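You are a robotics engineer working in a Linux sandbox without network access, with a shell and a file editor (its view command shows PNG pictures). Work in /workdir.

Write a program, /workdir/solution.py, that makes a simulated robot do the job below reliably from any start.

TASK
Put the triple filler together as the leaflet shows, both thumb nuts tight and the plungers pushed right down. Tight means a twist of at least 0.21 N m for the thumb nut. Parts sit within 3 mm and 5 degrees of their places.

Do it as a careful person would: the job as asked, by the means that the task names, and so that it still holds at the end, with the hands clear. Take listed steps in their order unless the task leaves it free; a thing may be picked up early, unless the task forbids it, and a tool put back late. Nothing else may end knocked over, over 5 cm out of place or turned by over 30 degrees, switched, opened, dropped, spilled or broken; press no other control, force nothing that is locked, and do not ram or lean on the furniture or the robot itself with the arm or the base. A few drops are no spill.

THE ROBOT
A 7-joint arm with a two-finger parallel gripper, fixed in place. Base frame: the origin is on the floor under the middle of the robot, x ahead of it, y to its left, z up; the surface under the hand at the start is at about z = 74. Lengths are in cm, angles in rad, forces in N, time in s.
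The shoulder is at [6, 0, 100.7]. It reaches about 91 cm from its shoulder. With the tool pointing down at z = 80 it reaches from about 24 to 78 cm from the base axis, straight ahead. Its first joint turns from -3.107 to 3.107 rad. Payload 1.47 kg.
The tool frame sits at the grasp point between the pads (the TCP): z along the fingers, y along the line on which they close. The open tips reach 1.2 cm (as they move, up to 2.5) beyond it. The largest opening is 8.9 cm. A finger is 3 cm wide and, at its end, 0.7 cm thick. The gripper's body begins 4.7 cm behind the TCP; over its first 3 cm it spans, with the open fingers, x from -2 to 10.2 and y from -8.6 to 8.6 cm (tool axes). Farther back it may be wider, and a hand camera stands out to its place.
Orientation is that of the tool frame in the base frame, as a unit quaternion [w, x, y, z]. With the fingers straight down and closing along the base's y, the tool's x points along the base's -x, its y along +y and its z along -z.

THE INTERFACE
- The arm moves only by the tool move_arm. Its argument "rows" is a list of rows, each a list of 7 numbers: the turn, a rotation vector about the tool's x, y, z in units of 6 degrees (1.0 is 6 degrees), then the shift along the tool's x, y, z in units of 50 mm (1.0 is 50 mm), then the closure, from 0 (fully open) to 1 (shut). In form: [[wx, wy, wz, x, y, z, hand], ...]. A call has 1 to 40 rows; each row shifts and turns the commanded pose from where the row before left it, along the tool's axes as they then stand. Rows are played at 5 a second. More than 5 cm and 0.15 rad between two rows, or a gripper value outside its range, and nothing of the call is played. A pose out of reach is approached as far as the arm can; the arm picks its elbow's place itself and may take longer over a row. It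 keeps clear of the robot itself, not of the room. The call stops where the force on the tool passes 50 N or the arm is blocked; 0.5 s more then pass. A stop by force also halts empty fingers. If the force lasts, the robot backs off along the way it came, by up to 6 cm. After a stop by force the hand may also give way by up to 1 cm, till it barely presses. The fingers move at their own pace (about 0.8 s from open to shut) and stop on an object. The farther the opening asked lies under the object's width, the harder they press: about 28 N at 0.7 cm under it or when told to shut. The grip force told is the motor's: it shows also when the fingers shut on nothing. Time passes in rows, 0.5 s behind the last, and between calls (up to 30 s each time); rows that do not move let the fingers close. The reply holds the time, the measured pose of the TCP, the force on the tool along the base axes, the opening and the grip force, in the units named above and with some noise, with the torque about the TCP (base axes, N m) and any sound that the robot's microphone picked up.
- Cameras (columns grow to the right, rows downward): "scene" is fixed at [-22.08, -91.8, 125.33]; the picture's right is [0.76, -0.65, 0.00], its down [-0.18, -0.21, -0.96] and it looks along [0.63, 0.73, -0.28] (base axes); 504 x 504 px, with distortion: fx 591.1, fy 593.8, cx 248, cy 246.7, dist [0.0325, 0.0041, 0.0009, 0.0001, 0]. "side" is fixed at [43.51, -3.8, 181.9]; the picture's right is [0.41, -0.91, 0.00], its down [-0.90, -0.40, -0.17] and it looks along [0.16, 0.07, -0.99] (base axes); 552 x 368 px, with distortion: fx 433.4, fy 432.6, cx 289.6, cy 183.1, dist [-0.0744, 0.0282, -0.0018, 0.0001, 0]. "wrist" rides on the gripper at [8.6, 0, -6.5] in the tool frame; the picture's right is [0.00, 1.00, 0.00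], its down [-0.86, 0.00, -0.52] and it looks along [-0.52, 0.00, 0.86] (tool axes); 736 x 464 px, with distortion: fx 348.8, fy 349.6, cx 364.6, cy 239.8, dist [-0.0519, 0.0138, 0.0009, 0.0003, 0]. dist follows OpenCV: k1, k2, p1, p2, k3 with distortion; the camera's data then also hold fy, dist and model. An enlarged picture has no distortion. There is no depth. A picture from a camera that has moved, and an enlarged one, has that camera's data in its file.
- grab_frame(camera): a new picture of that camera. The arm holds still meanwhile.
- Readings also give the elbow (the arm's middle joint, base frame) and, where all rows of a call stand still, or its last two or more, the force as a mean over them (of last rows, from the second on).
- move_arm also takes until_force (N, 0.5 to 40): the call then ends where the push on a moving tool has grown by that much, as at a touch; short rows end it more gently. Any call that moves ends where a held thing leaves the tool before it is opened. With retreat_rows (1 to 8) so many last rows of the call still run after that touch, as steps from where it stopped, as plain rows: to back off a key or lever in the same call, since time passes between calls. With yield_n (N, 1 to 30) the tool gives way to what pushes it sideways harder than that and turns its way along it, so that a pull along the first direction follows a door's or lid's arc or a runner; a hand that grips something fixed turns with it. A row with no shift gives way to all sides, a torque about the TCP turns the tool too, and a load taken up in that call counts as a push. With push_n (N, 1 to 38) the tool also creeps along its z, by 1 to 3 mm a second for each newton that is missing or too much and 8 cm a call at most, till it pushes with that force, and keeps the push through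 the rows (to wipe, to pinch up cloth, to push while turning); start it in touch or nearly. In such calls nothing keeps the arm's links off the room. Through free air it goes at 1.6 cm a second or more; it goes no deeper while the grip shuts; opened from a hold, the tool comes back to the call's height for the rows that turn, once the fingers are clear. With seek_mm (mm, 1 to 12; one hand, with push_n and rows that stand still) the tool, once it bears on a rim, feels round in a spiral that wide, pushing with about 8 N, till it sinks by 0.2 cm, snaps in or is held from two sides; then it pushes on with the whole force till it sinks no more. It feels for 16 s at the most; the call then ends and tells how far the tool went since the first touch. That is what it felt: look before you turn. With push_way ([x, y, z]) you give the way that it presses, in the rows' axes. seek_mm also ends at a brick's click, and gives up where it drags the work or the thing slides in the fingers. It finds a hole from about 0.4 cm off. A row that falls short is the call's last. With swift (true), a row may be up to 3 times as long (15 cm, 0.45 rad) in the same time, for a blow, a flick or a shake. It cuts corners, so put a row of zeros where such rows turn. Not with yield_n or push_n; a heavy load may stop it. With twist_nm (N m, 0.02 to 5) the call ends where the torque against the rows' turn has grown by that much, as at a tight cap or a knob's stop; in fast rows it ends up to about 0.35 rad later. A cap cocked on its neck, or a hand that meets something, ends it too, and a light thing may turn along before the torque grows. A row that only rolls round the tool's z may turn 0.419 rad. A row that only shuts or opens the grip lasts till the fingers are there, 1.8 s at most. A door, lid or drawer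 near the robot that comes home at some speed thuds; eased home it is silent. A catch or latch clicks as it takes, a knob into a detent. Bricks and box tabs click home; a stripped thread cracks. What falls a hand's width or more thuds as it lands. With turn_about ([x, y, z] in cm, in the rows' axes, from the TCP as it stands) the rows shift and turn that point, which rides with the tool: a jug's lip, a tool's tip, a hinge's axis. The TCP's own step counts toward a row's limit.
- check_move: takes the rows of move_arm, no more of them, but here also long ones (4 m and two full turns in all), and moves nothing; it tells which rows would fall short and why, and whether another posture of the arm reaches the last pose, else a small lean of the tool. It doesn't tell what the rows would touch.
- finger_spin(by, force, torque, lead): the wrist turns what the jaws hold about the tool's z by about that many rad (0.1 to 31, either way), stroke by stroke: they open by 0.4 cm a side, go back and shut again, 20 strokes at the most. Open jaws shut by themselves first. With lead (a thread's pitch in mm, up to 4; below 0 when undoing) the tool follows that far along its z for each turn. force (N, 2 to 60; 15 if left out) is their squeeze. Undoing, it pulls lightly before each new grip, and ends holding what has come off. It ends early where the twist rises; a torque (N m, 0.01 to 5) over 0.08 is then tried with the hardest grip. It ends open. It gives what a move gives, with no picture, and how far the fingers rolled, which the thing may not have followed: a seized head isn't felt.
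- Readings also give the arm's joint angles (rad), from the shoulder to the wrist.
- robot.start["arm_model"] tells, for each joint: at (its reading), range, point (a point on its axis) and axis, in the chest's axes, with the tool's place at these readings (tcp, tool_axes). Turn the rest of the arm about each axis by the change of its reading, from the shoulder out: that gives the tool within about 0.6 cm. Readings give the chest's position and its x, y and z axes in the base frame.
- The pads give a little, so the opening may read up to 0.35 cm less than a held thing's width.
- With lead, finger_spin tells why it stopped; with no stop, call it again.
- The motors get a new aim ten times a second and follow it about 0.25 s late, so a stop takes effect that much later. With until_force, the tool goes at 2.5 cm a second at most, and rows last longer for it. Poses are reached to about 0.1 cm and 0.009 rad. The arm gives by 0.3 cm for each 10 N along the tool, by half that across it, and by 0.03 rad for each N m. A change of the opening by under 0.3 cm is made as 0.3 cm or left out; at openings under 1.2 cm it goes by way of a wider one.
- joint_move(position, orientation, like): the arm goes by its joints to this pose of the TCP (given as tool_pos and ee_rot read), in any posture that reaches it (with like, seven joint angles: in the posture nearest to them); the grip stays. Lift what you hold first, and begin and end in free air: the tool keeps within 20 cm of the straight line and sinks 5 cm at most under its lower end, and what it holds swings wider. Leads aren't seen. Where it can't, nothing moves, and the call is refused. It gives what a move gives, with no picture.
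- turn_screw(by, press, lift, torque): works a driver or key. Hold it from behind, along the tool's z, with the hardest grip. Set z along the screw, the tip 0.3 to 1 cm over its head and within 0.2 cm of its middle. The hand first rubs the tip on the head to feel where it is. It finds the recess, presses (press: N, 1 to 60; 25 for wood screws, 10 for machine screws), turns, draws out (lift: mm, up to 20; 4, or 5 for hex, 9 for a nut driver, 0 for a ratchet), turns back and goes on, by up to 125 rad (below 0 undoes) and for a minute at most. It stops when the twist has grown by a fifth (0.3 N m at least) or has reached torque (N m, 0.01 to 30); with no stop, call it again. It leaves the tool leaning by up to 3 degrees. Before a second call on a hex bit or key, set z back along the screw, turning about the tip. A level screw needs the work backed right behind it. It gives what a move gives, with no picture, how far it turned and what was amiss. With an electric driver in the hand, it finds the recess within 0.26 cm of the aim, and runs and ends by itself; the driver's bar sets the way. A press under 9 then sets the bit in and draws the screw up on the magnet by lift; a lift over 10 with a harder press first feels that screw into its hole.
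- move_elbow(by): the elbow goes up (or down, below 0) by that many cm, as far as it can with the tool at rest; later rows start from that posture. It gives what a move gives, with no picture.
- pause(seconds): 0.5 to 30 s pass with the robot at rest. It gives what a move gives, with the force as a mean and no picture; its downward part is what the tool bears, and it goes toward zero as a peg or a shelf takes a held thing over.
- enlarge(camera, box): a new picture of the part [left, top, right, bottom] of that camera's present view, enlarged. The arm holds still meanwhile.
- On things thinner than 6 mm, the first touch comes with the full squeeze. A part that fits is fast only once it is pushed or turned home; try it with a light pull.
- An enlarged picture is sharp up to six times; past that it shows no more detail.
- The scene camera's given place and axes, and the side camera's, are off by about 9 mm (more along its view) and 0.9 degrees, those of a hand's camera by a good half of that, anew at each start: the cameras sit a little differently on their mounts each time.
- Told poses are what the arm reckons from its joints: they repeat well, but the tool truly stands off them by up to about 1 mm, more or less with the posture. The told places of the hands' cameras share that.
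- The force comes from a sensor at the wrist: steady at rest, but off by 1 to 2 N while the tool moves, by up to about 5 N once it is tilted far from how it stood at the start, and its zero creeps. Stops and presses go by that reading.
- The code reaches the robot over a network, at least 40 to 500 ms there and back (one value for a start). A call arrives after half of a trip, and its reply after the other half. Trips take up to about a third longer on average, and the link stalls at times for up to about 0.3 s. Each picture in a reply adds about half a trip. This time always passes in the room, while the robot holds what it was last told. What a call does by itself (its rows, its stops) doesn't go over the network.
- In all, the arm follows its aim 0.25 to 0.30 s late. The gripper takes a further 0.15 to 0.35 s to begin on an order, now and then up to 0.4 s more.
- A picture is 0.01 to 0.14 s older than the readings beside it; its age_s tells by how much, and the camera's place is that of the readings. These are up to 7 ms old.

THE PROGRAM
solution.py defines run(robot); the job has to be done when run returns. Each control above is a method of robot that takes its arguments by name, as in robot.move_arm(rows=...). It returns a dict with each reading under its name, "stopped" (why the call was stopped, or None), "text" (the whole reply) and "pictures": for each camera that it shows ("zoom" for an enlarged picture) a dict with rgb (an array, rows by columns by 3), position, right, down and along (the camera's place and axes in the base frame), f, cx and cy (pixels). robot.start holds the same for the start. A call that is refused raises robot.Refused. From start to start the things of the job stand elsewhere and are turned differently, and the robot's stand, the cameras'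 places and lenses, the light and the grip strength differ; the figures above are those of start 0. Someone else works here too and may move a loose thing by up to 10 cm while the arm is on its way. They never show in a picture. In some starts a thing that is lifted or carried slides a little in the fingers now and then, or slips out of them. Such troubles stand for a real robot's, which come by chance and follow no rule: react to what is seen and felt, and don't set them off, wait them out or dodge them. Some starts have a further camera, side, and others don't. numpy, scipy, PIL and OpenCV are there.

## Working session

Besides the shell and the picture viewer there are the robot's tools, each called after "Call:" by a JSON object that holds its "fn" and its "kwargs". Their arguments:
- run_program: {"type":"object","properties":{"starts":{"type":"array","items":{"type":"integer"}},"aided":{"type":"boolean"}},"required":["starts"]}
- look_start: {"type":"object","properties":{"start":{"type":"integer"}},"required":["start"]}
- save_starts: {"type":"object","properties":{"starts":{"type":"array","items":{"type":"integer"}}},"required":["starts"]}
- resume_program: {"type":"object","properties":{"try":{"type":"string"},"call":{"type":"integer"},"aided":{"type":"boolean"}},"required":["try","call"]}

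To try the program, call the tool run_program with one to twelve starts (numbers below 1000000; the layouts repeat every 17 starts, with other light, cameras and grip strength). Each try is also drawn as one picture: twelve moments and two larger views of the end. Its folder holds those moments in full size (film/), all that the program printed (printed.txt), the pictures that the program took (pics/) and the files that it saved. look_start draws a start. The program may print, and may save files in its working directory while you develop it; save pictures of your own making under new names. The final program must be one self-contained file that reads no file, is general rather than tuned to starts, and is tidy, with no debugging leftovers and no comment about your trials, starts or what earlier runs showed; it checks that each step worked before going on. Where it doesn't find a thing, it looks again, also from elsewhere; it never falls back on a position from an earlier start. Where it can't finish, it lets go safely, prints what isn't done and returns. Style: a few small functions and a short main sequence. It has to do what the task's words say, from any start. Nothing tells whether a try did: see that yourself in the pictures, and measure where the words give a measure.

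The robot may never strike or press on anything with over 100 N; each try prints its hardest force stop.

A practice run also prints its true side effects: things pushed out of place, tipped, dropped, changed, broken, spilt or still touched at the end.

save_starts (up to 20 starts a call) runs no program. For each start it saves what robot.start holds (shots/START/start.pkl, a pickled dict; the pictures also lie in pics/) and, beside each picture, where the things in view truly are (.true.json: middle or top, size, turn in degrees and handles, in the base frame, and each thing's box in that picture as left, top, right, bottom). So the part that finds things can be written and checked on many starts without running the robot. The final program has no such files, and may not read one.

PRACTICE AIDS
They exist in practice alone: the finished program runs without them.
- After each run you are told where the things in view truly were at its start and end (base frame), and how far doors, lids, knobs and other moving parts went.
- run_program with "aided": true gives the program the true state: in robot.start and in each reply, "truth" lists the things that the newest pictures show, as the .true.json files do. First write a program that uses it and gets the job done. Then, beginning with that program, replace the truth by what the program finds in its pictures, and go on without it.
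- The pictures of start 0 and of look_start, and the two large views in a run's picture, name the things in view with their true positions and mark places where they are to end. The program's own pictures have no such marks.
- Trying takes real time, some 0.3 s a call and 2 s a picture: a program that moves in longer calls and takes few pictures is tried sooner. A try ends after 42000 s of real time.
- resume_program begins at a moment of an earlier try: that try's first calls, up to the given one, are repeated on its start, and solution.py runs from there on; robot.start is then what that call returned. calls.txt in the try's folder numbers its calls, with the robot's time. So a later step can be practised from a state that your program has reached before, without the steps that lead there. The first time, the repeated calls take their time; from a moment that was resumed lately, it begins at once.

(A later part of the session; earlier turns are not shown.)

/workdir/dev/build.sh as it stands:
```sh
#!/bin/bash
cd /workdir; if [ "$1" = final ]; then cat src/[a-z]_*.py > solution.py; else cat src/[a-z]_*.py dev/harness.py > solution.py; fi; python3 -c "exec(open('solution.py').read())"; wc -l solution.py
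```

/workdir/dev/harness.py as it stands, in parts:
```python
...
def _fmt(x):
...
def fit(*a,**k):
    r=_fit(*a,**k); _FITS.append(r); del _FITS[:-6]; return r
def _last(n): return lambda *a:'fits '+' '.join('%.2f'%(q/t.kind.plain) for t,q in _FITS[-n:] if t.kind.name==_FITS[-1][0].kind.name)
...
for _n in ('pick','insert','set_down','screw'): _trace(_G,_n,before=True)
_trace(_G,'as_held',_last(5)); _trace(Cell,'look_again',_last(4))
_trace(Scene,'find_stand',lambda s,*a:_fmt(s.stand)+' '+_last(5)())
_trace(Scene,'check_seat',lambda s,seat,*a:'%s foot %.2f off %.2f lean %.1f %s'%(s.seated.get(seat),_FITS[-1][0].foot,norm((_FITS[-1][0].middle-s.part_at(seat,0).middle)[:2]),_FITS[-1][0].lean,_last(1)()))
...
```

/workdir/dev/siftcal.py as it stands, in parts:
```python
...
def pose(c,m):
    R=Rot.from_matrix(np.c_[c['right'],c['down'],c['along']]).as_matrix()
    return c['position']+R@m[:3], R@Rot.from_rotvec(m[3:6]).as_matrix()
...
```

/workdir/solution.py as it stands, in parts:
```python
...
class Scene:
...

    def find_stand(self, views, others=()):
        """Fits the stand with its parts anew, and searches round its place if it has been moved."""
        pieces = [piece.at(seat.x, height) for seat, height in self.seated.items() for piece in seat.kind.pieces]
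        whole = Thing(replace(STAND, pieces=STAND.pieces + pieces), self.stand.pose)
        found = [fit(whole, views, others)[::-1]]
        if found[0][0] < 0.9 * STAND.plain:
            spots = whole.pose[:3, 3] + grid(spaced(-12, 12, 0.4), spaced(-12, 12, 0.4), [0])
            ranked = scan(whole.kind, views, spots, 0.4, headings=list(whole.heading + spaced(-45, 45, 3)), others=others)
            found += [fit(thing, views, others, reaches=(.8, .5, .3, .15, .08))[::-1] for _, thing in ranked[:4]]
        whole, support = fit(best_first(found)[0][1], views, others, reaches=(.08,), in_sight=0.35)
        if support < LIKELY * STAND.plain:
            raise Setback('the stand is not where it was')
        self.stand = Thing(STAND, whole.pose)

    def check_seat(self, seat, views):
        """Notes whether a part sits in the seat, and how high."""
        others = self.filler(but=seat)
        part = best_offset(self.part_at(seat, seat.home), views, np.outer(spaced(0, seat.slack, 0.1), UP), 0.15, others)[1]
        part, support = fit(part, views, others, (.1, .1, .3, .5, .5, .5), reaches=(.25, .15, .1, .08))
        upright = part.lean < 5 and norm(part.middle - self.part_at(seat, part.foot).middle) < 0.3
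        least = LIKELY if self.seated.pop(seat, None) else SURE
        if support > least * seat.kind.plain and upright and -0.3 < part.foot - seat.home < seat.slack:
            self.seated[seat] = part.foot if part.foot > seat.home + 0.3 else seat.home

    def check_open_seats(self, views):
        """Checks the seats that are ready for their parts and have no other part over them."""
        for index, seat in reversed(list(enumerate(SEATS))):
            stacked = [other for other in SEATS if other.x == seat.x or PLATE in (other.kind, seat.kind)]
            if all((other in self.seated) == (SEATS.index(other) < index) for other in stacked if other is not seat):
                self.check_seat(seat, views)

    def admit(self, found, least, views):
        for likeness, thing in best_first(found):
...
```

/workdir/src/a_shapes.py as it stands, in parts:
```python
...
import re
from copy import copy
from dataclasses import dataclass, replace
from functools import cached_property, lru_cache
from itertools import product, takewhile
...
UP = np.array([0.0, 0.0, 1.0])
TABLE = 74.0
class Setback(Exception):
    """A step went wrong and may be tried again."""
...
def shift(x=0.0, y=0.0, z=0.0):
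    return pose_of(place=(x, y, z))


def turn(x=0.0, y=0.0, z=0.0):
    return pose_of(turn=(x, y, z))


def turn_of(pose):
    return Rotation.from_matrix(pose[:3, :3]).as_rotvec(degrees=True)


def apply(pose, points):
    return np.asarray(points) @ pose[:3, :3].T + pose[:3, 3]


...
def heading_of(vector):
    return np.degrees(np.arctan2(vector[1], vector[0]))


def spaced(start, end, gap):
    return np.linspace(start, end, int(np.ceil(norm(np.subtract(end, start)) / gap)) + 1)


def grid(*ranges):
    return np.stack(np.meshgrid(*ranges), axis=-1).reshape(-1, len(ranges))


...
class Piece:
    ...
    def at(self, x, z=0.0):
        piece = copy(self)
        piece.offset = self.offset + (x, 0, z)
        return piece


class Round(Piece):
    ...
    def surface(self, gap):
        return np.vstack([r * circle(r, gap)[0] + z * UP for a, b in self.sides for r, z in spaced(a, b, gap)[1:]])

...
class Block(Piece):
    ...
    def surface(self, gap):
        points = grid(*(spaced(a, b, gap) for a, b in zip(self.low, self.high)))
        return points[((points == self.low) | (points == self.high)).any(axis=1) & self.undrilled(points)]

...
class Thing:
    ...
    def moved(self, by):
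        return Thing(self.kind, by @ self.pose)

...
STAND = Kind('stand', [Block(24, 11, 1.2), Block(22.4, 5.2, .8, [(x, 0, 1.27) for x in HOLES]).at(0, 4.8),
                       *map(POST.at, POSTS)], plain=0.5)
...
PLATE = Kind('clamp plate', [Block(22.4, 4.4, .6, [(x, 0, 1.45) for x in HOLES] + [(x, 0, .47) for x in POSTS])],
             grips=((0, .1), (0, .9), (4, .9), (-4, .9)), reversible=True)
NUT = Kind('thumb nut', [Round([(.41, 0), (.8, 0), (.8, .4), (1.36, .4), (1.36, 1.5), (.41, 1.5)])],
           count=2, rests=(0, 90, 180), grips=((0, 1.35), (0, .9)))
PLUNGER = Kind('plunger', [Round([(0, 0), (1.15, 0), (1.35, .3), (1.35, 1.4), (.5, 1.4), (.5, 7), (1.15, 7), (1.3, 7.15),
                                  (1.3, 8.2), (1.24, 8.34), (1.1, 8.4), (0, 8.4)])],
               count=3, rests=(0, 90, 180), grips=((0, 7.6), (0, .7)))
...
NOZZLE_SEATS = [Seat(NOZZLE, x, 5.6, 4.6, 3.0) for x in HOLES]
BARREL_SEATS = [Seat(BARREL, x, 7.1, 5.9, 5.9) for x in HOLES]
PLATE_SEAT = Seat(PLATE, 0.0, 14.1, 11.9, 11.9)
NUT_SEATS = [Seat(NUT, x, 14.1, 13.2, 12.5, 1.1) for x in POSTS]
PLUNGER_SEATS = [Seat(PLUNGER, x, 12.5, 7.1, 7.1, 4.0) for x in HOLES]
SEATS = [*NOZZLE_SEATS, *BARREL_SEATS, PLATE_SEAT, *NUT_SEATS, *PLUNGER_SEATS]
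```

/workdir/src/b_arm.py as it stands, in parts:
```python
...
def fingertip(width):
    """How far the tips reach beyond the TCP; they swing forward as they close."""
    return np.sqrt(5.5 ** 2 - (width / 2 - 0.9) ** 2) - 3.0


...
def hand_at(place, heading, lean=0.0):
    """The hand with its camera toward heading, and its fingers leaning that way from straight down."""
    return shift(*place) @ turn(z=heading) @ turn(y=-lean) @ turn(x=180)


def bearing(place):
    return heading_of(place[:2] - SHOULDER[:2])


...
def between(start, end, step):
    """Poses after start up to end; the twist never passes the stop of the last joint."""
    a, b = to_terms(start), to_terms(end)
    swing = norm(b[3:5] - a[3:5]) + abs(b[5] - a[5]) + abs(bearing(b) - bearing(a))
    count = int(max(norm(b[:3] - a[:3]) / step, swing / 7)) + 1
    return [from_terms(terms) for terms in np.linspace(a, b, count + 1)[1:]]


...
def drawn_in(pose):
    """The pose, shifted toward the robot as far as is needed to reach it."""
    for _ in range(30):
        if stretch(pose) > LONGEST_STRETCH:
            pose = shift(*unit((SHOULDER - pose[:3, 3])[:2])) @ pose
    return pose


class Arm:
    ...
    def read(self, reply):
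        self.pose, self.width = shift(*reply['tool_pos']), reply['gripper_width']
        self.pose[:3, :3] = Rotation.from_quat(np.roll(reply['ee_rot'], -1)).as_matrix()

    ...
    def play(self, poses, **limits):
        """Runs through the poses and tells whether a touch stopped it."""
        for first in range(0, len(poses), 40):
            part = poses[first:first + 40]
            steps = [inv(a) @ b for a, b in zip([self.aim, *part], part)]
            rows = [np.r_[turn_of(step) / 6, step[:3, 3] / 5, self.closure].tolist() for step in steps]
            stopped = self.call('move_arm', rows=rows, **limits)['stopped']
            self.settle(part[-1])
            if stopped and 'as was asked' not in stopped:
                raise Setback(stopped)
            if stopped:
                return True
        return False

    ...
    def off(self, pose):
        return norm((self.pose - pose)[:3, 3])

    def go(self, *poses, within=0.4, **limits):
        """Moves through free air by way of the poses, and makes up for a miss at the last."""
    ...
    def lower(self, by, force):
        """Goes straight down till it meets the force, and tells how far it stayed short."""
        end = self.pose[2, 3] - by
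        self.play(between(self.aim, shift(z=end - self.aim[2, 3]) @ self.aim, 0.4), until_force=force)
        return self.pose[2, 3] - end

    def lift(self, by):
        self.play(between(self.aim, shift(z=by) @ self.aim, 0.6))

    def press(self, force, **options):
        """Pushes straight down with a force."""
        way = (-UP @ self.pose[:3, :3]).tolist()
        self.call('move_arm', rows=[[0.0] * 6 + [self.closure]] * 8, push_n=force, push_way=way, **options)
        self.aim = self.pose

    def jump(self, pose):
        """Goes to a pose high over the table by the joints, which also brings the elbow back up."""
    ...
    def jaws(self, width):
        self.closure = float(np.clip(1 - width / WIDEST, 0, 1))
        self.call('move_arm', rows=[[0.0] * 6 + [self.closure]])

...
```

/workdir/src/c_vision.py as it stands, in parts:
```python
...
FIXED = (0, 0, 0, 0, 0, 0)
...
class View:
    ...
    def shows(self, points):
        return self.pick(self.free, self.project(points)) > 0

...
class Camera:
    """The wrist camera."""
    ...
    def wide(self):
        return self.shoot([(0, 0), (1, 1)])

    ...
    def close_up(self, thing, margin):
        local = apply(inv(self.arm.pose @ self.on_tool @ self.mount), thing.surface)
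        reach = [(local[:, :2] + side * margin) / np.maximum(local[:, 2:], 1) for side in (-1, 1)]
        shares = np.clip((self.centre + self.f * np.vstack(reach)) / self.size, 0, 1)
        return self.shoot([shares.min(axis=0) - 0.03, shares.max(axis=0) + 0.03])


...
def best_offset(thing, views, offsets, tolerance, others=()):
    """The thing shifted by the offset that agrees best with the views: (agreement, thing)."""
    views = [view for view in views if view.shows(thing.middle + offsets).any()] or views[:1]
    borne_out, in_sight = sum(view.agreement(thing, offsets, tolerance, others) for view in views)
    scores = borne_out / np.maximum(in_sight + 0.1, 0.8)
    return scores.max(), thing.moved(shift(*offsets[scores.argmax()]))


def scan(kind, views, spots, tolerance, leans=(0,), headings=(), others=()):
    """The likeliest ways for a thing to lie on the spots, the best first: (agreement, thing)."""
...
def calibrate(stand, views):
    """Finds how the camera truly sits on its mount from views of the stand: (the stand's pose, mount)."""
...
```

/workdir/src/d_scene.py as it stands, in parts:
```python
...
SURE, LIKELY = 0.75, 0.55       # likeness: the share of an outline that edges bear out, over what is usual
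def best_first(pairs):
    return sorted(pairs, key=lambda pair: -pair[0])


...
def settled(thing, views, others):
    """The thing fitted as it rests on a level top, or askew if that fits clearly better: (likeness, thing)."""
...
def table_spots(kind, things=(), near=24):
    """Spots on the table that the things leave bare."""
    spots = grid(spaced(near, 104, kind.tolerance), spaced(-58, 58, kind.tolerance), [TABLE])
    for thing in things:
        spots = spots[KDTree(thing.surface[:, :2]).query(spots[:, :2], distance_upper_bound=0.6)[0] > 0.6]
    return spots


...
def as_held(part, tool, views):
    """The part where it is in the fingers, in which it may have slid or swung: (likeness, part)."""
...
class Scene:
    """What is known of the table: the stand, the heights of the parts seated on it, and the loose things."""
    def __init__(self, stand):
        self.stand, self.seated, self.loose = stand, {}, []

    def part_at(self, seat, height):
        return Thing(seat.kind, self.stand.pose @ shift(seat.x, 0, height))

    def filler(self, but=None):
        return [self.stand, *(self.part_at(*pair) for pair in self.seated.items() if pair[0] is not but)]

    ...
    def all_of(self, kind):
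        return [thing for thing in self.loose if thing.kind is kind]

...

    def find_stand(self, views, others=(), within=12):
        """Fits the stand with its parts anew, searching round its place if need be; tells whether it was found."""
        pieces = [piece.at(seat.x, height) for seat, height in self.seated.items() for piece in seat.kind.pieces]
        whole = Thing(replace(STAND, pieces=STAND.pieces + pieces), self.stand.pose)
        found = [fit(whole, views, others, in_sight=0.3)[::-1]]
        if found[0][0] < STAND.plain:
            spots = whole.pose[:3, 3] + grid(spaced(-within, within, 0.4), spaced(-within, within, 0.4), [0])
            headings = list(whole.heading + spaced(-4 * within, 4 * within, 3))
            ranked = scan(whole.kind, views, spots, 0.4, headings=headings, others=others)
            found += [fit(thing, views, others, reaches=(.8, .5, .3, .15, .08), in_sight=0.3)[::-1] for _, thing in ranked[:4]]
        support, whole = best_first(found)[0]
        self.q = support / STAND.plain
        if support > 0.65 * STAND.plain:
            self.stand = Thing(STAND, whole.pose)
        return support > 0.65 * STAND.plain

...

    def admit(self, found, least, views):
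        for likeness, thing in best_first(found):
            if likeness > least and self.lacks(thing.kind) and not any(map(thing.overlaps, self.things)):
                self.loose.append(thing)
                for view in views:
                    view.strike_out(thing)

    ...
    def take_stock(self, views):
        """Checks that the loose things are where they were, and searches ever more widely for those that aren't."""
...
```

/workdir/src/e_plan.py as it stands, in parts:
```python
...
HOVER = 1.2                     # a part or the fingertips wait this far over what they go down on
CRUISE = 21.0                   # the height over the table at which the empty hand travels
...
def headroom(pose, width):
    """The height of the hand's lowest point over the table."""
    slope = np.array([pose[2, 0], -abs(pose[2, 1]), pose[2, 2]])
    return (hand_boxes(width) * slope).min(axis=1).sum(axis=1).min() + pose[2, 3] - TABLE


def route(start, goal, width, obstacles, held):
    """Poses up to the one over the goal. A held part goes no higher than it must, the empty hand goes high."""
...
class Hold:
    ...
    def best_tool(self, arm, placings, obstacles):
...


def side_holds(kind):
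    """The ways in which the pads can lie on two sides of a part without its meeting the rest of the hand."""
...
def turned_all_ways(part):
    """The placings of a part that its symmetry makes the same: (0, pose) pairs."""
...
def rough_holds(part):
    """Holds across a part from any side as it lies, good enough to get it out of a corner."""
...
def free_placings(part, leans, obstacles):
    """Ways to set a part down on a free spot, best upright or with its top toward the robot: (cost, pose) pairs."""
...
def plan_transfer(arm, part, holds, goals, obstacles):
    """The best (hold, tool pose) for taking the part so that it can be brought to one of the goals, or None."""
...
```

```bash
cd /workdir && python3 - <<'E'
p='src/d_scene.py'; s=open(p).read()
a=s.index("    def find_stand"); b=s.index("    def admit")
s=s[:a]+'''    def find_stand(self, views, others=()):
        """The stand fitted anew with the parts on it, searched for round its place if need be: (likeness, stand)."""
        pieces = [piece.at(seat.x, height) for seat, height in self.seated.items() for piece in seat.kind.pieces]
        whole = Thing(replace(STAND, pieces=STAND.pieces + pieces), self.stand.pose)
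        found = [fit(whole, views, others, in_sight=0.3)[::-1]]
        if found[0][0] < 0.9 * STAND.plain:
            spots = whole.pose[:3, 3] + grid(spaced(-12, 12, 0.4), spaced(-12, 12, 0.4), [0])
            ranked = scan(whole.kind, views, spots, 0.4, headings=list(whole.heading + spaced(-45, 45, 3)), others=others)
            found += [fit(thing, views, others, reaches=(.8, .5, .3, .15, .08))[::-1] for _, thing in ranked[:4]]
        support, whole = best_first(found)[0]
        return support / STAND.plain, Thing(STAND, whole.pose)

    def check_seat(self, seat, views):
        """Notes whether a part sits in the seat, and how high, if the views show the place."""
        part, others = self.part_at(seat, seat.home), self.filler(but=seat)
        if np.any([view.shows(part.surface) for view in views], axis=0).mean() < 0.6:
            return
        part = best_offset(part, views, np.outer(spaced(0, seat.slack, 0.1), UP), 0.15, others)[1]
        part, support = fit(part, views, others, (.1, .1, .3, .5, .5, .5), reaches=(.25, .15, .1, .08))
        upright = part.lean < 5 and norm(part.middle - self.part_at(seat, part.foot).middle) < 0.3
        least = LIKELY if self.seated.pop(seat, None) else SURE
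        if support > least * seat.kind.plain and upright and -0.4 < part.foot - seat.home < seat.slack:
            self.seated[seat] = part.foot if part.foot > seat.home + 0.3 else seat.home

    def check_open_seats(self, views):
        """Checks the seats that are ready for their parts and have no other part over them."""
        for index, seat in reversed(list(enumerate(SEATS))):
            stacked = [other for other in SEATS if other is not seat and (other.x == seat.x or PLATE in (other.kind, seat.kind))]
            if seat not in self.fastened and all((other in self.seated) == (SEATS.index(other) < index) for other in stacked):
                self.check_seat(seat, views)

'''+s[b:]
s=s.replace("self.stand, self.seated, self.loose = stand, {}, []","self.stand, self.seated, self.fastened, self.loose = stand, {}, set(), []")
open(p,'w').write(s)
p='src/b_arm.py'; s=open(p).read()
s=s.replace('''    def lift(self, by):
        self.play(between(self.aim, shift(z=by) @ self.aim, 0.6))
''','''    def lift(self, by, **limits):
        return self.play(between(self.aim, shift(z=by) @ self.aim, 0.6), **limits)
''')
open(p,'w').write(s)
p='src/a_shapes.py'; s=open(p).read()
s=s.replace("import cached_property, lru_cache","import cached_property, lru_cache, partial")
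open(p,'w').write(s)
p='dev/harness.py'; s=open(p).read()
s=s.replace("lambda s,*a:_fmt(s.stand)+' '+_last(5)()","_last(5)")
open(p,'w').write(s)
E
cat > src/f_steps.py <<'E'
# ---------------------------------------------------------------- the work place

TOUCH = 6.0                     # N, a force that ends a careful move
LOOKOUTS = [(52, 26, 120, 38), (56, 0, 120, 38), (52, -26, 120, 38)]    # the camera's place and the hand's lean
LOOKOUT_CHANGES = [(0, 0, 0, 0), (-4, 8, 0, -18), (14, 8, -4, -18), (-10, -8, -4, -10), (16, -8, -8, -4)]


class Cell:
    """The arm with its camera, what it holds (in the tool's frame), and the scene before it."""

    def __init__(self, robot):
        self.arm = Arm(robot)
        self.camera = Camera(self.arm)
        self.scene = self.held = self.hold = None
        self.vain_looks = 0

    @property
    def part(self):
        """The held part in the base frame."""
        return self.held.moved(self.arm.pose)

    def overview(self, take_views):
        """Views from three places high over the table, which change as long as looks lead to nothing."""
        views = []
        lookouts = np.add(LOOKOUTS, LOOKOUT_CHANGES[self.vain_looks % len(LOOKOUT_CHANGES)])
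        for *eye, lean in lookouts if self.arm.pose[1, 3] > 0 else lookouts[::-1]:
            self.arm.jump(drawn_in(hand_at(eye, 0, lean) @ shift(*-self.camera.on_tool[:3, 3])))
            views += take_views()
        return views

    def calibrate_camera(self):
        """Finds the stand and, by looking at it from all round, how the camera sits on the hand."""
        views = self.overview(self.camera.wide)
        for _, stand in scan(STAND, views, table_spots(STAND), STAND.tolerance)[:1]:
            stand, _ = fit(stand, views, reaches=(1, .7, .5, .3))
            for twist in (-100, 0, 100):
                self.arm.jump(drawn_in(hand_at(stand.middle + 16 * UP, bearing(stand.middle) + twist)))
                views += self.camera.close_up(stand, 2)
            stand.pose, correction = calibrate(stand, views)
            for view in views:
                view.pose = view.pose @ correction
            if min(fit(stand, [view], freedom=FIXED, reaches=(.08,))[1] for view in (views[1], *views[3:])) > 0.35:
                self.camera.mount, self.scene = correction, Scene(stand)
                return
        raise Setback('the stand was not found')

    def survey(self):
        """Looks over the whole table and brings the scene up to date."""
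        self.rise()
        try:
            if self.scene is None:
                self.calibrate_camera()
            views = self.overview(self.camera.quarters)
        finally:
            self.vain_looks += 1
        self.note_stand(*self.scene.find_stand(views))
        self.scene.check_open_seats(views)
        self.scene.take_stock(views)

    def note_stand(self, likeness, stand):
        if likeness < LIKELY:
            raise Setback('the stand is not where it was')
        self.scene.stand = stand

    def check_stand(self):
        """Fits the stand anew. If it seems to have been moved, a look at all of it from above decides."""
        def look():
            return self.scene.find_stand(self.camera.wide(), [self.part] if self.held else [])

        middle = self.scene.stand.middle
        likeness, stand = look()
        if likeness < LIKELY or norm(stand.middle - middle) > 1:
            self.rise()
            self.arm.go(drawn_in(hand_at(middle + 20 * UP, bearing(middle))), within=3)
            likeness, stand = look()
        self.note_stand(likeness, stand)

    def check_held(self):
        views = self.camera.close_up(self.part, 1.5)
        likeness, part = as_held(self.part, self.arm.pose, views)
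        if likeness < LIKELY or self.arm.width < 0.8:
            raise Setback(f'the {part.kind.name} is no longer held properly')
        self.held = part.moved(inv(self.arm.pose))

    def look_again(self, part):
        """The part as a close look shows it."""
        views, others = self.camera.close_up(part, 1.5), [thing for thing in self.scene.things if thing is not part]
        nearby = best_offset(part, views, grid(spaced(-1, 1, 0.15), spaced(-1, 1, 0.15), [0]), 0.2, others)[1]
        likeness, seen = best_first(settled(guess, views, others) for guess in (part, nearby))[0]
        if likeness < LIKELY or norm(seen.surface - part.surface, axis=1).max() > 1.2:
            raise Setback(f'the {part.kind.name} is not where it was')
        return seen

    def rise(self):
        """Takes the hand straight up, clear of everything."""
        by = TABLE + CRUISE + 6 - self.arm.aim[2, 3]
        if by > 0:
            self.arm.go(*(drawn_in(shift(z=z) @ self.arm.aim) for z in spaced(0, by, 1.5)[1:]), within=3)

    def travel(self, goal):
        """Goes to a tool pose; it feels its way down, and all the way when it carries a part."""
        arm = self.arm
        is_near = arm.off(goal) < 1 and norm(turn_of(goal @ inv(arm.pose))) < 4
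        way = [] if is_near else route(arm.aim, goal, arm.width, self.scene.obstacles(), self.held)
        if way and not self.held:
            arm.go(*way, within=1)
        arm.go(*(way if self.held else []), goal, within=0.12, until_force=TOUCH)


# ---------------------------------------------------------------- handling parts

def pick(cell, part, hold, tool):
    arm = cell.arm
    above = max(3.5, part.surface[:, 2].max() - TABLE - headroom(tool, hold.opening) + HOVER)
    arm.jaws(hold.opening)
    cell.travel(shift(z=above) @ tool)
    seen = cell.look_again(part)
    tool = seen.pose @ inv(part.pose) @ tool
    tool = shift(z=max(0, 0.12 - headroom(tool, hold.width))) @ tool
    arm.go(shift(z=above) @ tool, within=0.12)
    if arm.lower(arm.pose[2, 3] - tool[2, 3], TOUCH) > 0.3:
        raise Setback(f'the fingers met something at the {part.kind.name}')
    arm.jaws(0)
    if arm.width < 0.8 or (hold.is_firm and abs(arm.width - hold.width) > 0.4):
        arm.jaws(hold.opening)
        raise Setback(f'the fingers missed the {part.kind.name}')
    seen = seen.moved(shift(*-apply(inv(arm.pose), seen.middle)[1] * arm.pose[:3, 1]))
    gripped, support = fit(seen, cell.camera.close_up(seen, 1.0), reaches=(.25, .15, .1, .08))
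    cell.scene.loose.remove(part)
    cell.hold, cell.held = hold, (gripped if support > LIKELY * part.kind.plain else seen).moved(inv(arm.pose))
    cell.vain_looks = 0


def release(cell):
    """Opens the fingers and lifts them off the part, which it returns."""
    part, cell.held = cell.part, None
    cell.arm.jaws(cell.hold.opening)
    cell.scene.loose.append(part)
    cell.arm.lift(4)
    return part


def goal_for(cell, placings):
    """Of the placings, the one to which the held part can best be brought."""
    _, tool = cell.hold.best_tool(cell.arm, placings, cell.scene.obstacles())
    if tool is None:
        raise Setback(f'there is no room to put the {cell.held.kind.name} down')
    return tool @ inv(cell.hold.pose)


def tool_for(cell, goal):
    """The tool pose that brings the held part to the goal with the least change from the planned one."""
    planned = goal @ cell.hold.pose
    part = cell.held.moved(planned).pose
    if cell.held.kind.reversible and part[:3, 2] @ goal[:3, 2] < 0:
        part = part @ shift(z=cell.held.kind.height) @ turn(y=180)
    spin = heading_of((inv(goal) @ part)[:3, 0])
    return goal @ turn(z=spin if cell.held.kind.is_round else 180 * round(spin / 180)) @ inv(part) @ planned


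def set_down(cell, placings):
    tool = tool_for(cell, goal_for(cell, placings))
    cell.travel(shift(z=HOVER) @ tool)
    cell.arm.lower(HOVER + 1, 3)
    part = release(cell)
    part.pose = shift(z=TABLE - part.surface[:, 2].min()) @ part.pose


def line_up(cell, seat):
    """Brings the held part over its seat, till a fresh look calls for no more than a small correction."""
    scene, height = cell.scene, seat.mouth - seat.let_go + HOVER
    for attempt in range(4):
        on_stand = inv(scene.stand.pose) @ goal_for(cell, turned_all_ways(scene.part_at(seat, seat.let_go)))
        # The plate hides the stand from the camera, so it stops short at the side for the look.
        aside = 8 * np.sign(apply(inv(scene.stand.pose), cell.arm.pose[:3, 3])[1]) * (seat.kind is PLATE)
        waiting = shift(0, aside, height) @ on_stand
        cell.travel(tool_for(cell, scene.stand.pose @ waiting))
        if attempt == 0:
            cell.check_stand()
        cell.check_held()
        if cell.arm.off(tool_for(cell, scene.stand.pose @ waiting)) < 0.6:
            return cell.arm.go(tool_for(cell, scene.stand.pose @ shift(z=height) @ on_stand), within=0.12, until_force=TOUCH)
    raise Setback(f'the {seat.kind.name} could not be lined up')


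def insert(cell, seat):
    """Lowers the held part into its seat, feeling for the hole if it stops short, and lets go."""
    deep_enough = max(seat.let_go + 0.45, seat.home + seat.slack)
    for force in (8, 12, 16):
        line_up(cell, seat)
        cell.arm.lower(cell.part.foot - seat.let_go + 0.15, 5)
        if cell.part.foot > deep_enough:
            cell.arm.press(force, seek_mm=force / 4 + 0.5)
        if cell.part.foot < deep_enough:
            part = release(cell)
            cell.scene.check_seat(seat, cell.camera.close_up(part, 1.5))
            if seat not in cell.scene.seated:
                raise Setback(f'the {seat.kind.name} was not seen in its seat')
            return cell.scene.loose.remove(part)
        cell.arm.lift(seat.mouth + HOVER - cell.part.foot)
    raise Setback(f'the {seat.kind.name} would not go in')


def choose_move(cell, seat):
    """A part for the seat, how to take it, and where to set it down if it can't go straight in."""
    scene, kind = cell.scene, seat.kind
    holds = list(side_holds(kind))
    for part in sorted(scene.all_of(kind), key=lambda part: norm(part.middle - scene.stand.middle)):
        obstacles = scene.obstacles(but=part)
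        plan = plan_transfer(cell.arm, part, holds, turned_all_ways(scene.part_at(seat, seat.let_go)), obstacles)
        if plan:
            return part, *plan, None
        as_it_lies = [min(kind.rests, key=lambda lean: abs(lean - part.lean))]
        for ways, leans in ((holds, kind.rests), (rough_holds(part), as_it_lies)):
            placings = free_placings(part, leans, obstacles)
            plan = plan_transfer(cell.arm, part, ways, placings, obstacles)
            if plan:
                return part, *plan, placings
    raise Setback(f'no {kind.name} was found that the hand can take')


def fill_seat(cell, seat):
    for _ in range(6):
        part, hold, tool, stopover = choose_move(cell, seat)
        pick(cell, part, hold, tool)
        if not stopover:
            return insert(cell, seat)
        set_down(cell, stopover)
    raise Setback(f'the {seat.kind.name} could not be turned upright')


def fill(cell, up_to):
    """Puts a part into each empty seat, in the leaflet's order."""
    for seat in SEATS[:SEATS.index(up_to) + 1]:
        if seat not in cell.scene.seated:
            fill_seat(cell, seat)


# ---------------------------------------------------------------- screwing and pushing

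TIGHTEN, TIGHT = 0.33, 0.24     # N m: the twist asked for, and the least that counts when the strokes slip
PITCH = 1.25                    # mm


def hover_over(cell, seat, tips, width, opening):
    """Brings the upright hand over a seated part; returns the pose below that has the fingertips at a height."""
    hold = Hold(hand_at((0, 0, tips + fingertip(width)), 0), width, opening)
    above = shift(z=cell.scene.seated[seat] + seat.kind.height + HOVER + 0.5 - tips)
    cell.arm.jaws(opening)
    for checked in (False, True):
        _, tool = hold.best_tool(cell.arm, turned_all_ways(cell.scene.part_at(seat, 0)), cell.scene.obstacles(but=seat))
        if tool is None:
            raise Setback(f'the hand can not get over the {seat.kind.name}')
        cell.travel(above @ tool)
        if not checked:
            cell.check_stand()
    return tool


def screw(cell, seat, by):
    """Turns a nut down by so many rad or till it is tight; returns how far it turned and whether it is tight."""
    arm, rolled, tight = cell.arm, 0.0, False
    tool = hover_over(cell, seat, seat.home + 0.65, NUT.width, NUT.width + 1.2)
    if arm.lower(arm.pose[2, 3] - tool[2, 3], TOUCH) > 0.3:
        raise Setback('the fingers met something at the thumb nut')
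    for _ in range(8):
        if rolled < by - 1 and not tight:
            arm.lift(tool[2, 3] - arm.aim[2, 3])
            account = arm.spin(by=min(by - rolled, 15.5), force=15, torque=TIGHTEN, lead=PITCH)
            rolled += abs(float(re.search(r'fingers rolled: (\S+)', account)[1]))
            stalled = re.search(r'at about ([\d.]+) N m', account)
            tight = 'rose to the torque asked for' in account or bool(stalled and float(stalled[1]) >= TIGHT)
    cell.scene.fastened.add(seat)
    cell.scene.seated[seat] = seat.home
    arm.lift(4)
    return rolled, tight


def tighten_nuts(cell):
    """Runs one nut nearly down first and then works on both in turn, so that the plate stays level."""
    first, second = NUT_SEATS
    fill(cell, up_to=second)
    if first not in cell.scene.fastened:
        screw(cell, first, 30)
    other_is_tight = False
    for seat in [second, first] * 3:
        rolled, tight = screw(cell, seat, 70)
        if tight and other_is_tight and rolled < 3:
            return
        other_is_tight = tight
    raise Setback('the thumb nuts are not tight')


def push_down(cell, seat):
    """Presses a plunger with the shut fingers till it bears on the nozzle."""
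    tool = hover_over(cell, seat, seat.home + PLUNGER.height, 0, 0)
    for force in (12, 25, 38):
        cell.arm.lower(cell.arm.pose[2, 3] - tool[2, 3] + 1.5, force)
        if abs(cell.arm.pose[2, 3] - tool[2, 3]) < 0.25:
            cell.scene.seated[seat] = seat.home
            return cell.arm.lift(2)
    raise Setback('a plunger is not right down')


def push_plungers(cell):
    fill(cell, up_to=PLUNGER_SEATS[-1])
    for seat in PLUNGER_SEATS:
        push_down(cell, seat)
    cell.survey()
    if any(cell.scene.seated.get(seat) != seat.home for seat in SEATS):
        raise Setback('not all parts are seen in their places')


# ---------------------------------------------------------------- the job

STEPS = {'finding the parts': Cell.survey,
         'hanging the nozzles in the stand': partial(fill, up_to=NOZZLE_SEATS[-1]),
         'setting the barrels on': partial(fill, up_to=BARREL_SEATS[-1]),
         'laying the clamp plate on': partial(fill, up_to=PLATE_SEAT),
         'screwing the thumb nuts tight': tighten_nuts,
         'pushing the plungers in': push_plungers}


def empty_hand(cell):
    """Sets down what the hand still holds; a part that is stuck is left where it is."""
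    if not cell.held or cell.arm.width < 0.8:
        cell.held = None
    elif cell.arm.lift(6, until_force=12):
        release(cell)
    else:
        set_down(cell, free_placings(cell.part, cell.held.kind.rests, cell.scene.obstacles()))


def persist(cell, step, tries=15):
    """Does a step; after a setback it frees the hand, looks over the whole table and tries again."""
    for attempt in range(tries):
        try:
            if attempt and cell.scene:
                empty_hand(cell)
                cell.survey()
            step(cell)
            return True
        except Setback as setback:
            print(f'Setback: {setback}')
    return False


def give_up(cell):
    """Lets go of what the hand holds, on the table if it can, and withdraws."""
    with suppress(Setback):
        empty_hand(cell)
    with suppress(Setback):
        if cell.held:
            cell.arm.lower(cell.arm.pose[2, 3] - TABLE, 3)
            release(cell)
        cell.rise()


def run(robot):
    cell = Cell(robot)
    for index, step in enumerate(STEPS.values()):
        if not persist(cell, step):
            give_up(cell)
            print('Not done:', ', '.join(list(STEPS)[index:]))
            return
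    print('The filler is assembled.')
E
sed -i 's/^from copy import copy/from contextlib import suppress\nfrom copy import copy/' src/a_shapes.py
python3 - <<'E'
p='/workdir/src/b_arm.py'; s=open(p).read()
s=s.replace("raise Setback(stopped)","raise Setback(stopped.split(';')[0])")
open(p,'w').write(s)
E
dev/build.sh
```

```text
1535 solution.py
```

Call:
{"fn": "run_program", "kwargs": {"starts": [2,8,9,10,11,12], "aided": true}}

```text
start 2: the program ran to its end; ended at 1277 s after 414 calls; force stops 0; side effects: none; picture: runs/014_start2/film.png
truly, at the start (base frame, cm): filler stand middle [64.5, 3.8, 81.1], turned -90.0 degrees; filler nozzle middle [81.5, 39.2, 76.0], turned 4.0 degrees; filler barrel middle [76.9, -8.0, 77.0], turned 138.0 degrees; filler plunger middle [61.1, 44.4, 78.2], turned 119.0 degrees; filler nozzle middle [49.3, 5.4, 76.0], turned 29.0 degrees; filler barrel middle [54.3, -1.5, 77.0], turned -38.0 degrees; filler plunger middle [58.3, 30.7, 78.8], turned -88.0 degrees; filler nozzle middle [48.5, 13.0, 76.0], turned -130.0 degrees; filler barrel middle [44.3, -16.0, 77.0], turned 46.0 degrees; filler plunger middle [58.5, 24.7, 78.8], turned -88.0 degrees; clamp plate middle [69.6, -23.6, 75.9], turned -97.0 degrees; thumb nut middle [72.8, 18.9, 74.7], turned -95.0 degrees; thumb nut middle [74.0, 6.3, 74.7], turned 163.0 degrees; filler rack middle [54.8, 30.6, 75.7], turned -88.0 degrees
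truly, at the end (base frame, cm): filler stand middle [64.3, 3.9, 81.1], turned -89.0 degrees; filler nozzle middle [64.3, 8.8, 79.0], turned 28.0 degrees; filler barrel middle [64.4, 4.0, 82.9], turned -135.0 degrees; filler plunger middle [64.3, 8.9, 85.3], turned 141.0 degrees; filler nozzle middle [64.3, -1.1, 79.0], turned -29.0 degrees; filler barrel middle [64.3, -1.0, 82.9], turned -103.0 degrees; filler plunger middle [64.4, 4.0, 85.3], turned -61.0 degrees; filler nozzle middle [64.3, 3.9, 79.0], turned -81.0 degrees; filler barrel middle [64.3, 8.9, 82.9], turned 133.0 degrees; filler plunger middle [64.3, -1.0, 85.3], turned -145.0 degrees; clamp plate middle [64.3, 3.9, 86.2], turned 91.0 degrees; thumb nut middle [64.2, 13.7, 87.2], turned 50.0 degrees; thumb nut middle [64.5, -5.9, 87.3], turned -27.0 degrees; plate rest middle [69.6, -23.6, 74.8], turned -97.0 degrees
Setback: the thumb nut is not where it was
The filler is assembled.
cpu 127 s, 110 pics, 521 lines

start 8: the program ran to its end; ended at 1209 s after 411 calls; force stops 0; side effects: none; picture: runs/014_start8/film.png
truly, at the start (base frame, cm): filler stand middle [54.2, -9.3, 81.1], turned 85.0 degrees; filler nozzle middle [64.7, 0.2, 76.0], turned -102.0 degrees; filler barrel middle [55.3, -29.0, 77.0], turned 139.0 degrees; filler plunger middle [52.5, 11.7, 78.2], turned 94.0 degrees; filler nozzle middle [73.5, -9.7, 76.0], turned 105.0 degrees; filler barrel middle [81.7, -41.1, 77.0], turned 177.0 degrees; filler plunger middle [72.8, 18.0, 78.8], turned -90.0 degrees; filler nozzle middle [80.3, 10.2, 76.0], turned 175.0 degrees; filler barrel middle [51.8, -43.0, 77.0], turned -170.0 degrees; filler plunger middle [70.8, 4.8, 78.2], turned -144.0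 degrees; clamp plate middle [70.5, -37.5, 75.9], turned -84.0 degrees; thumb nut middle [71.9, -1.1, 74.7], turned -73.0 degrees; thumb nut middle [72.5, -18.1, 74.7], turned -40.0 degrees
truly, at the end (base frame, cm): filler stand middle [54.0, -9.4, 81.1], turned 84.0 degrees; filler nozzle middle [53.5, -14.3, 79.0], turned -172.0 degrees; filler barrel middle [53.5, -14.4, 82.9], turned 120.0 degrees; filler plunger middle [53.5, -14.3, 85.3], turned 74.0 degrees; filler nozzle middle [54.0, -9.4, 79.0], turned 43.0 degrees; filler barrel middle [54.5, -4.4, 82.9], turned -71.0 degrees; filler plunger middle [54.5, -4.4, 85.3], turned -52.0 degrees; filler nozzle middle [54.5, -4.4, 79.0], turned -138.0 degrees; filler barrel middle [54.0, -9.5, 82.9], turned 160.0 degrees; filler plunger middle [54.0, -9.5, 85.3], turned 146.0 degrees; clamp plate middle [53.9, -9.4, 86.2], turned -96.0 degrees; thumb nut middle [52.9, -19.1, 87.3], turned 21.0 degrees; thumb nut middle [55.0, 0.4, 87.2], turned 127.0 degrees; filler rack middle [69.3, 18.0, 75.7], turned -90.0 degrees
Setback: the thumb nut was not seen in its seat
The filler is assembled.
cpu 93 s, 109 pics, 516 lines

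start 9: the program ran to its end; ended at 1361 s after 444 calls; force stops 0; side effects: none; picture: runs/014_start9/film.png
truly, at the start (base frame, cm): filler stand middle [56.7, -14.7, 81.1], turned -76.0 degrees; filler nozzle middle [50.5, 15.7, 76.0], turned 11.0 degrees; filler barrel middle [78.9, -34.7, 77.0], turned -115.0 degrees; filler plunger middle [65.7, 29.0, 78.2], turned -73.0 degrees; filler nozzle middle [47.7, 29.0, 76.0], turned -95.0 degrees; filler barrel middle [45.1, -32.5, 77.0], turned 0.0 degrees; filler plunger middle [75.1, 13.0, 78.8], turned -114.0 degrees; filler nozzle middle [58.9, 21.8, 76.0], turned -90.0 degrees; filler barrel middle [56.7, -34.2, 77.0], turned 96.0 degrees; filler plunger middle [72.7, 7.5, 78.8], turned -114.0 degrees; clamp plate middle [67.8, -41.5, 75.9], turned -93.0 degrees; thumb nut middle [70.8, -1.7, 74.7], turned 156.0 degrees; thumb nut middle [70.0, -25.9, 74.7], turned 169.0 degrees; filler rack middle [71.9, 14.4, 75.7], turned -114.0 degrees
truly, at the end (base frame, cm): filler stand middle [56.8, -14.7, 81.1], turned -76.0 degrees; filler nozzle middle [58.0, -19.5, 79.0], turned -47.0 degrees; filler barrel middle [55.5, -9.7, 82.9], turned 12.0 degrees; filler plunger middle [55.6, -9.8, 85.3], turned -149.0 degrees; filler nozzle middle [56.7, -14.6, 79.0], turned -179.0 degrees; filler barrel middle [56.7, -14.6, 82.9], turned 2.0 degrees; filler plunger middle [56.7, -14.6, 85.3], turned -171.0 degrees; filler nozzle middle [55.6, -9.8, 79.0], turned 131.0 degrees; filler barrel middle [58.0, -19.6, 82.9], turned 111.0 degrees; filler plunger middle [58.0, -19.6, 85.3], turned 163.0 degrees; clamp plate middle [56.7, -14.7, 86.2], turned -76.0 degrees; thumb nut middle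 [54.4, -5.2, 87.2], turned -35.0 degrees; thumb nut middle [59.1, -24.2, 87.3], turned -56.0 degrees; filler rack middle [71.9, 14.4, 75.7], turned -114.0 degrees
Setback: the nozzle is not where it was
The filler is assembled.
cpu 128 s, 114 pics, 556 lines

start 10: the program ran to its end; ended at 1288 s after 425 calls; force stops 0; side effects: none; picture: runs/014_start10/film.png
truly, at the start (base frame, cm): filler stand middle [52.0, -6.7, 81.1], turned 140.0 degrees; filler nozzle middle [69.8, 6.3, 76.0], turned 156.0 degrees; filler barrel middle [79.2, -27.8, 77.0], turned -13.0 degrees; filler plunger middle [63.5, 35.3, 78.2], turned -162.0 degrees; filler nozzle middle [77.1, 37.6, 76.0], turned 164.0 degrees; filler barrel middle [61.3, -37.7, 77.0], turned -64.0 degrees; filler plunger middle [64.6, 21.0, 78.8], turned -101.0 degrees; filler nozzle middle [82.9, 23.4, 76.0], turned 158.0 degrees; filler barrel middle [48.5, -29.5, 77.0], turned 178.0 degrees; filler plunger middle [63.5, 15.1, 78.8], turned -101.0 degrees; clamp plate middle [71.7, -23.8, 75.9], turned -91.0 degrees; thumb nut middle [74.1, 12.5, 74.7], turned 99.0 degrees; thumb nut middle [73.3, -2.2, 74.7], turned -18.0 degrees; filler rack middle [61.2, 21.7, 75.7], turned -101.0 degrees
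truly, at the end (base frame, cm): filler stand middle [52.0, -6.7, 81.1], turned 140.0 degrees; filler nozzle middle [55.9, -9.9, 79.0], turned 146.0 degrees; filler barrel middle [48.0, -3.6, 82.9], turned 141.0 degrees; filler plunger middle [48.0, -3.6, 85.3], turned 160.0 degrees; filler nozzle middle [48.1, -3.5, 79.0], turned -107.0 degrees; filler barrel middle [52.1, -6.7, 82.9], turned -40.0 degrees; filler plunger middle [52.1, -6.7, 85.3], turned -132.0 degrees; filler nozzle middle [52.1, -6.7, 79.0], turned 147.0 degrees; filler barrel middle [55.9, -9.9, 82.9], turned -162.0 degrees; filler plunger middle [55.9, -9.9, 85.3], turned -160.0 degrees; clamp plate middle [52.0, -6.8, 86.2], turned -40.0 degrees; thumb nut middle [44.4, -0.4, 87.2], turned -117.0 degrees; thumb nut middle [59.5, -12.9, 87.3], turned 31.0 degrees; filler rack middle [61.2, 21.7, 75.7], turned -101.0 degrees
Setback: stopped in row 8: the held thing left the tool
The filler is assembled.
cpu 100 s, 111 pics, 534 lines

start 11: the program did not end by itself; ended at 766 s after 361 calls; force stops 0; side effects: none; picture: runs/014_start11/film.png
truly, at the start (base frame, cm): filler stand middle [63.5, 0.0, 81.1], turned -90.0 degrees; filler nozzle middle [81.7, 32.3, 76.0], turned -59.0 degrees; filler barrel middle [41.5, -25.6, 77.0], turned 82.0 degrees; filler plunger middle [54.1, 30.2, 78.2], turned -96.0 degrees; filler nozzle middle [42.3, 11.8, 76.0], turned 125.0 degrees; filler barrel middle [58.7, -25.6, 77.0], turned -174.0 degrees; filler plunger middle [57.1, 23.7, 78.2], turned 66.0 degrees; filler nozzle middle [65.5, 15.8, 76.0], turned -2.0 degrees; filler barrel middle [55.3, -17.3, 77.0], turned 108.0 degrees; filler plunger middle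 [70.0, 21.0, 78.8], turned -90.0 degrees; clamp plate middle [74.3, -27.6, 75.9], turned -97.0 degrees; thumb nut middle [78.4, 1.1, 74.7], turned 6.0 degrees; thumb nut middle [76.0, -4.4, 74.7], turned -159.0 degrees
truly, at the end (base frame, cm): filler stand middle [63.5, 0.0, 81.1], turned -90.0 degrees; filler nozzle middle [91.6, 29.8, 76.0], turned -152.0 degrees; filler barrel middle [41.5, -25.6, 77.0], turned 82.0 degrees; filler plunger middle [54.1, 30.2, 78.2], turned -96.0 degrees; filler nozzle middle [63.4, 0.0, 79.0], turned 30.0 degrees; filler barrel middle [58.7, -25.6, 77.0], turned -174.0 degrees; filler plunger middle [57.1, 23.7, 78.2], turned 66.0 degrees; filler nozzle middle [63.5, -5.0, 79.0], turned 17.0 degrees; filler barrel middle [55.3, -17.3, 77.0], turned 108.0 degrees; filler plunger middle [70.0, 21.0, 78.8], turned -90.0 degrees; clamp plate middle [74.3, -27.6, 75.9], turned -97.0 degrees; thumb nut middle [78.4, 1.1, 74.7], turned 6.0 degrees; thumb nut middle [76.0, -4.4, 74.7], turned -159.0 degrees; plate rest middle [74.3, -27.6, 74.8], turned -97.0 degrees; custard powder tub middle [97.5, -60.0, 79.5], turned -90.0 degrees
Setback: the nozzle is not where it was
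Setback: no nozzle was found that the hand can take
Setback: no nozzle was found that the hand can take
Setback: the hand touched something on its way
Setback: no nozzle was found that the hand can take
Setback: no nozzle was found that the hand can take
Setback: no nozzle was found that the hand can take
Setback: no nozzle was found that the hand can take
Setback: the hand touched something on its way
Setback: no nozzle was found that the hand can take
Setback: no nozzle was found that the hand can take
Setback: no nozzle was found that the hand can take
Setback: the nozzle is not where it was
Setback: the hand touched something on its way
Setback: the nozzle is not where it was
Not done: hanging the nozzles in the stand, setting the barrels on, laying the clamp plate on, screwing the thumb nuts tight, pushing the plungers in

start 12: the program ran to its end; ended at 1182 s after 421 calls; force stops 0; side effects: none; picture: runs/014_start12/film.png
truly, at the start (base frame, cm): filler stand middle [63.5, -5.0, 81.1], turned -90.0 degrees; filler nozzle middle [52.3, 30.5, 76.0], turned -166.0 degrees; filler barrel middle [45.6, -33.1, 77.0], turned -110.0 degrees; filler plunger middle [44.5, 25.5, 78.2], turned -119.0 degrees; filler nozzle middle [52.5, 3.2, 76.0], turned -113.0 degrees; filler barrel middle [52.6, -42.1, 77.0], turned -175.0 degrees; filler plunger middle [44.0, 10.5, 78.2], turned -138.0 degrees; filler nozzle middle [79.4, 15.2, 76.0], turned -92.0 degrees; filler barrel middle [80.0, -13.3, 77.0], turned 27.0 degrees; filler plunger middle [54.2, 14.0, 78.2], turned -174.0 degrees; clamp plate middle [71.2, -30.9, 75.9], turned -89.0 degrees; thumb nut middle [76.3, -3.9, 74.7], turned 124.0 degrees; thumb nut middle [73.7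, -15.1, 74.7], turned 59.0 degrees; filler rack middle [66.5, 22.0, 75.7], turned -90.0 degrees
truly, at the end (base frame, cm): filler stand middle [63.5, -5.0, 81.1], turned -90.0 degrees; filler nozzle middle [63.5, 0.0, 79.0], turned 99.0 degrees; filler barrel middle [63.5, -5.0, 82.9], turned -116.0 degrees; filler plunger middle [63.5, 0.1, 85.3], turned -92.0 degrees; filler nozzle middle [63.5, -10.0, 79.0], turned -165.0 degrees; filler barrel middle [63.5, 0.0, 82.9], turned 160.0 degrees; filler plunger middle [63.5, -5.1, 85.3], turned 151.0 degrees; filler nozzle middle [63.5, -5.0, 79.0], turned -122.0 degrees; filler barrel middle [63.5, -10.0, 82.9], turned -11.0 degrees; filler plunger middle [63.6, -10.0, 85.3], turned 172.0 degrees; clamp plate middle [63.4, -5.0, 86.2], turned -90.0 degrees; thumb nut middle [63.5, -14.8, 87.3], turned -53.0 degrees; thumb nut middle [63.4, 4.8, 87.2], turned -150.0 degrees; filler rack middle [66.5, 22.0, 75.7], turned -90.0 degrees
Setback: stopped in row 13: the held thing left the tool
The filler is assembled.
cpu 105 s, 112 pics, 531 lines
```

```bash
cd /workdir && ls -la runs/014_start11 | head -20; tail -5 runs/014_start11/printed.txt; du -sh runs; df -h . | tail -1; grep -n '^#' runs/014_start11/log.txt | grep -v 'check_seat\|find_stand' | sed -e 's/, /,/g' -e 's/take_stock   ->/STOCK;/' | awk '/STOCK/{n=split($0,a,";"); o=a[1]; for(i=2;i<=n;i++) if (a[i] ~ /zzle|LACKS|flet/) o=o ";" a[i]; print o; next} {print}' | cut -c1-170 | tail -36
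```

```text
total 102864
drwxr-xr-x  4 agent agent      4096 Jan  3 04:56 .
drwxr-xr-x 46 agent agent      4096 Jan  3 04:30 ..
-rw-r--r--  1 agent agent      7131 Jan  1  1970 calls.txt
drwxr-xr-x  2 agent agent      4096 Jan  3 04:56 film
-rw-r--r--  1 agent agent   1057517 Jan  1  1970 film.png
-rw-r--r--  1 agent agent 104099354 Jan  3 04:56 log.pkl
-rw-r--r--  1 agent agent     48945 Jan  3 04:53 log.txt
drwxr-xr-x  2 agent agent     20480 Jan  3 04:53 pics
-rw-r--r--  1 agent agent       879 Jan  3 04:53 printed.txt
-rw-r--r--  1 agent agent     74319 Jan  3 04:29 solution.py
Setback: no nozzle was found that the hand can take
Setback: the nozzle is not where it was
Setback: the hand touched something on its way
Setback: the nozzle is not where it was
Not done: hanging the nozzles in the stand, setting the barrels on, laying the clamp plate on, screwing the thumb nuts tight, pushing the plungers in
3.4G	runs
/dev/vda        252G  4.8G   77G   6% /
49:# look_again  nozzle[65.35,15.73,76.05] l0.0 h0.0 -> nozzle[65.44,15.76,76.05] l0.0 h0.0 fits 1.36 1.38 1.36 1.38
55:# >>> insert  seat(nozzle -5)
62:# as_held nozzle[63.38,-5.04,82.8] l0.3 h-65.9 [63.4,-5.0,84.9,0.1,0.1,-55.2]  -> 1.31 nozzle[63.38,-5.04,82.8] l0.3 h-65.9 fits 1.38 0.78 1.32 0.74 0.71
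70:# >>> pick  nozzle[42.17,11.78,76.18] l0.4 h-44.2 hold(c0.0 l0) [42.2,11.8,78.3,0.3,0.3,-0.3]
76:# look_again  nozzle[42.17,11.78,76.18] l0.4 h-44.2 -> nozzle[42.34,11.81,76.18] l0.4 h-32.2 fits 1.26 1.26 1.27 1.27
82:# >>> insert  seat(nozzle 0)
89:# as_held nozzle[63.46,0.05,82.91] l0.3 h37.1 [63.4,0.1,85.0,-0.3,-0.2,-59.7]  -> 1.35 nozzle[63.3,0.22,82.77] l1.4 h22.4 fits 0.66 1.34 0.67 1.34 0.66
97:# >>> pick  nozzle[81.52,32.2,76.05] l0.0 h0.0 hold(c1.4 l30) [81.4,32.2,78.6,12.2,-27.4,0.9]
103:# !!! look_again the nozzle is not where it was fits 0.66 1.22 0.05 0.07
104:# !!! pick the nozzle is not where it was 
130:# STOCK; flet 92,5,0.1 l29 q0.84; zzle 91,30,4.1 l180 q0.95 LACKS 
155:# STOCK; zzle 74,-27,2.9 l117 q0.62 LACKS plunger,leaflet
180:# STOCK; zzle 89,-2,4.4 l113 q0.88 LACKS leaflet
181:# >>> pick  nozzle[89.03,-2.17,77.53] l113.9 h170.0 hold(c1.4 l60) [86.6,-1.5,77.5,-24.2,-50.3,-8.0]
185:# !!! pick the hand touched something on its way 
211:# STOCK;  nut 71,20,4.1 l90 q0.60 LACKS nozzle,plunger,thumb nut,leaflet
236:# STOCK; flet 93,5,0.1 l29 q1.10; zzle 91,30,4.1 l180 q1.06; nger 78,1,0.2 l0 q0.59 LACKS 
261:# STOCK; flet 93,5,0.1 l29 q1.04; zzle 91,30,4.1 l180 q0.88; rrel 41,-25,0.2 l0 q1.16 LACKS 
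286:# STOCK;  nut 74,-33,0.2 l6 q0.56 LACKS nozzle,thumb nut,leaflet
311:# STOCK; zzle 89,-2,4.4 l114 q0.82 LACKS leaflet
312:# >>> pick  nozzle[89.2,-2.24,77.56] l114.0 h170.1 hold(c1.4 l60) [86.8,-1.6,77.5,-24.2,-50.4,-7.9]
316:# !!! pick the hand touched something on its way 
342:# STOCK;  nut 73,-32,2.3 l81 q0.56 LACKS nozzle,plate rest,leaflet
367:# STOCK; flet 93,5,0.1 l29 q1.11; zzle 91,30,4.1 l180 q1.01; rrel 74,-32,1.1 l92 q0.62 LACKS plunger
392:# STOCK; flet 93,5,0.1 l29 q0.89; zzle 91,30,4.1 l180 q0.83; rrel 41,-25,0.2 l0 q1.09 LACKS 
417:# STOCK; zzle 72,-35,4.3 l117 q0.65; nger 70,21,0.6 l0 q0.56 LACKS clamp plate,thumb nut,leaflet
418:# >>> pick  nozzle[72.38,-35.08,77.4] l117.0 h173.0 hold(c1.0 l110 rough) [72.2,-35.4,79.0,-19.8,-2.8,-53.9]
424:# !!! look_again the nozzle is not where it was fits 0.18 0.29
425:# !!! pick the nozzle is not where it was 
451:# STOCK; zzle 89,8,2.9 l117 q0.80 LACKS leaflet
452:# >>> pick  nozzle[88.77,8.38,76.0] l117.0 h170.2 hold(c2.0 l81 rough) [88.3,7.9,77.6,-10.1,-34.3,-42.7]
456:# !!! pick the hand touched something on its way 
482:# STOCK; zzle 72,-36,4.9 l123 q0.70 LACKS plunger,clamp plate,thumb nut,leaflet
483:# >>> pick  nozzle[71.81,-36.15,77.77] l123.7 h172.7 hold(c0.0 l80) [70.2,-36.3,78.4,10.7,-44.7,25.5]
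489:# !!! look_again the nozzle is not where it was fits 0.16 0.28
490:# !!! pick the nozzle is not where it was 
```

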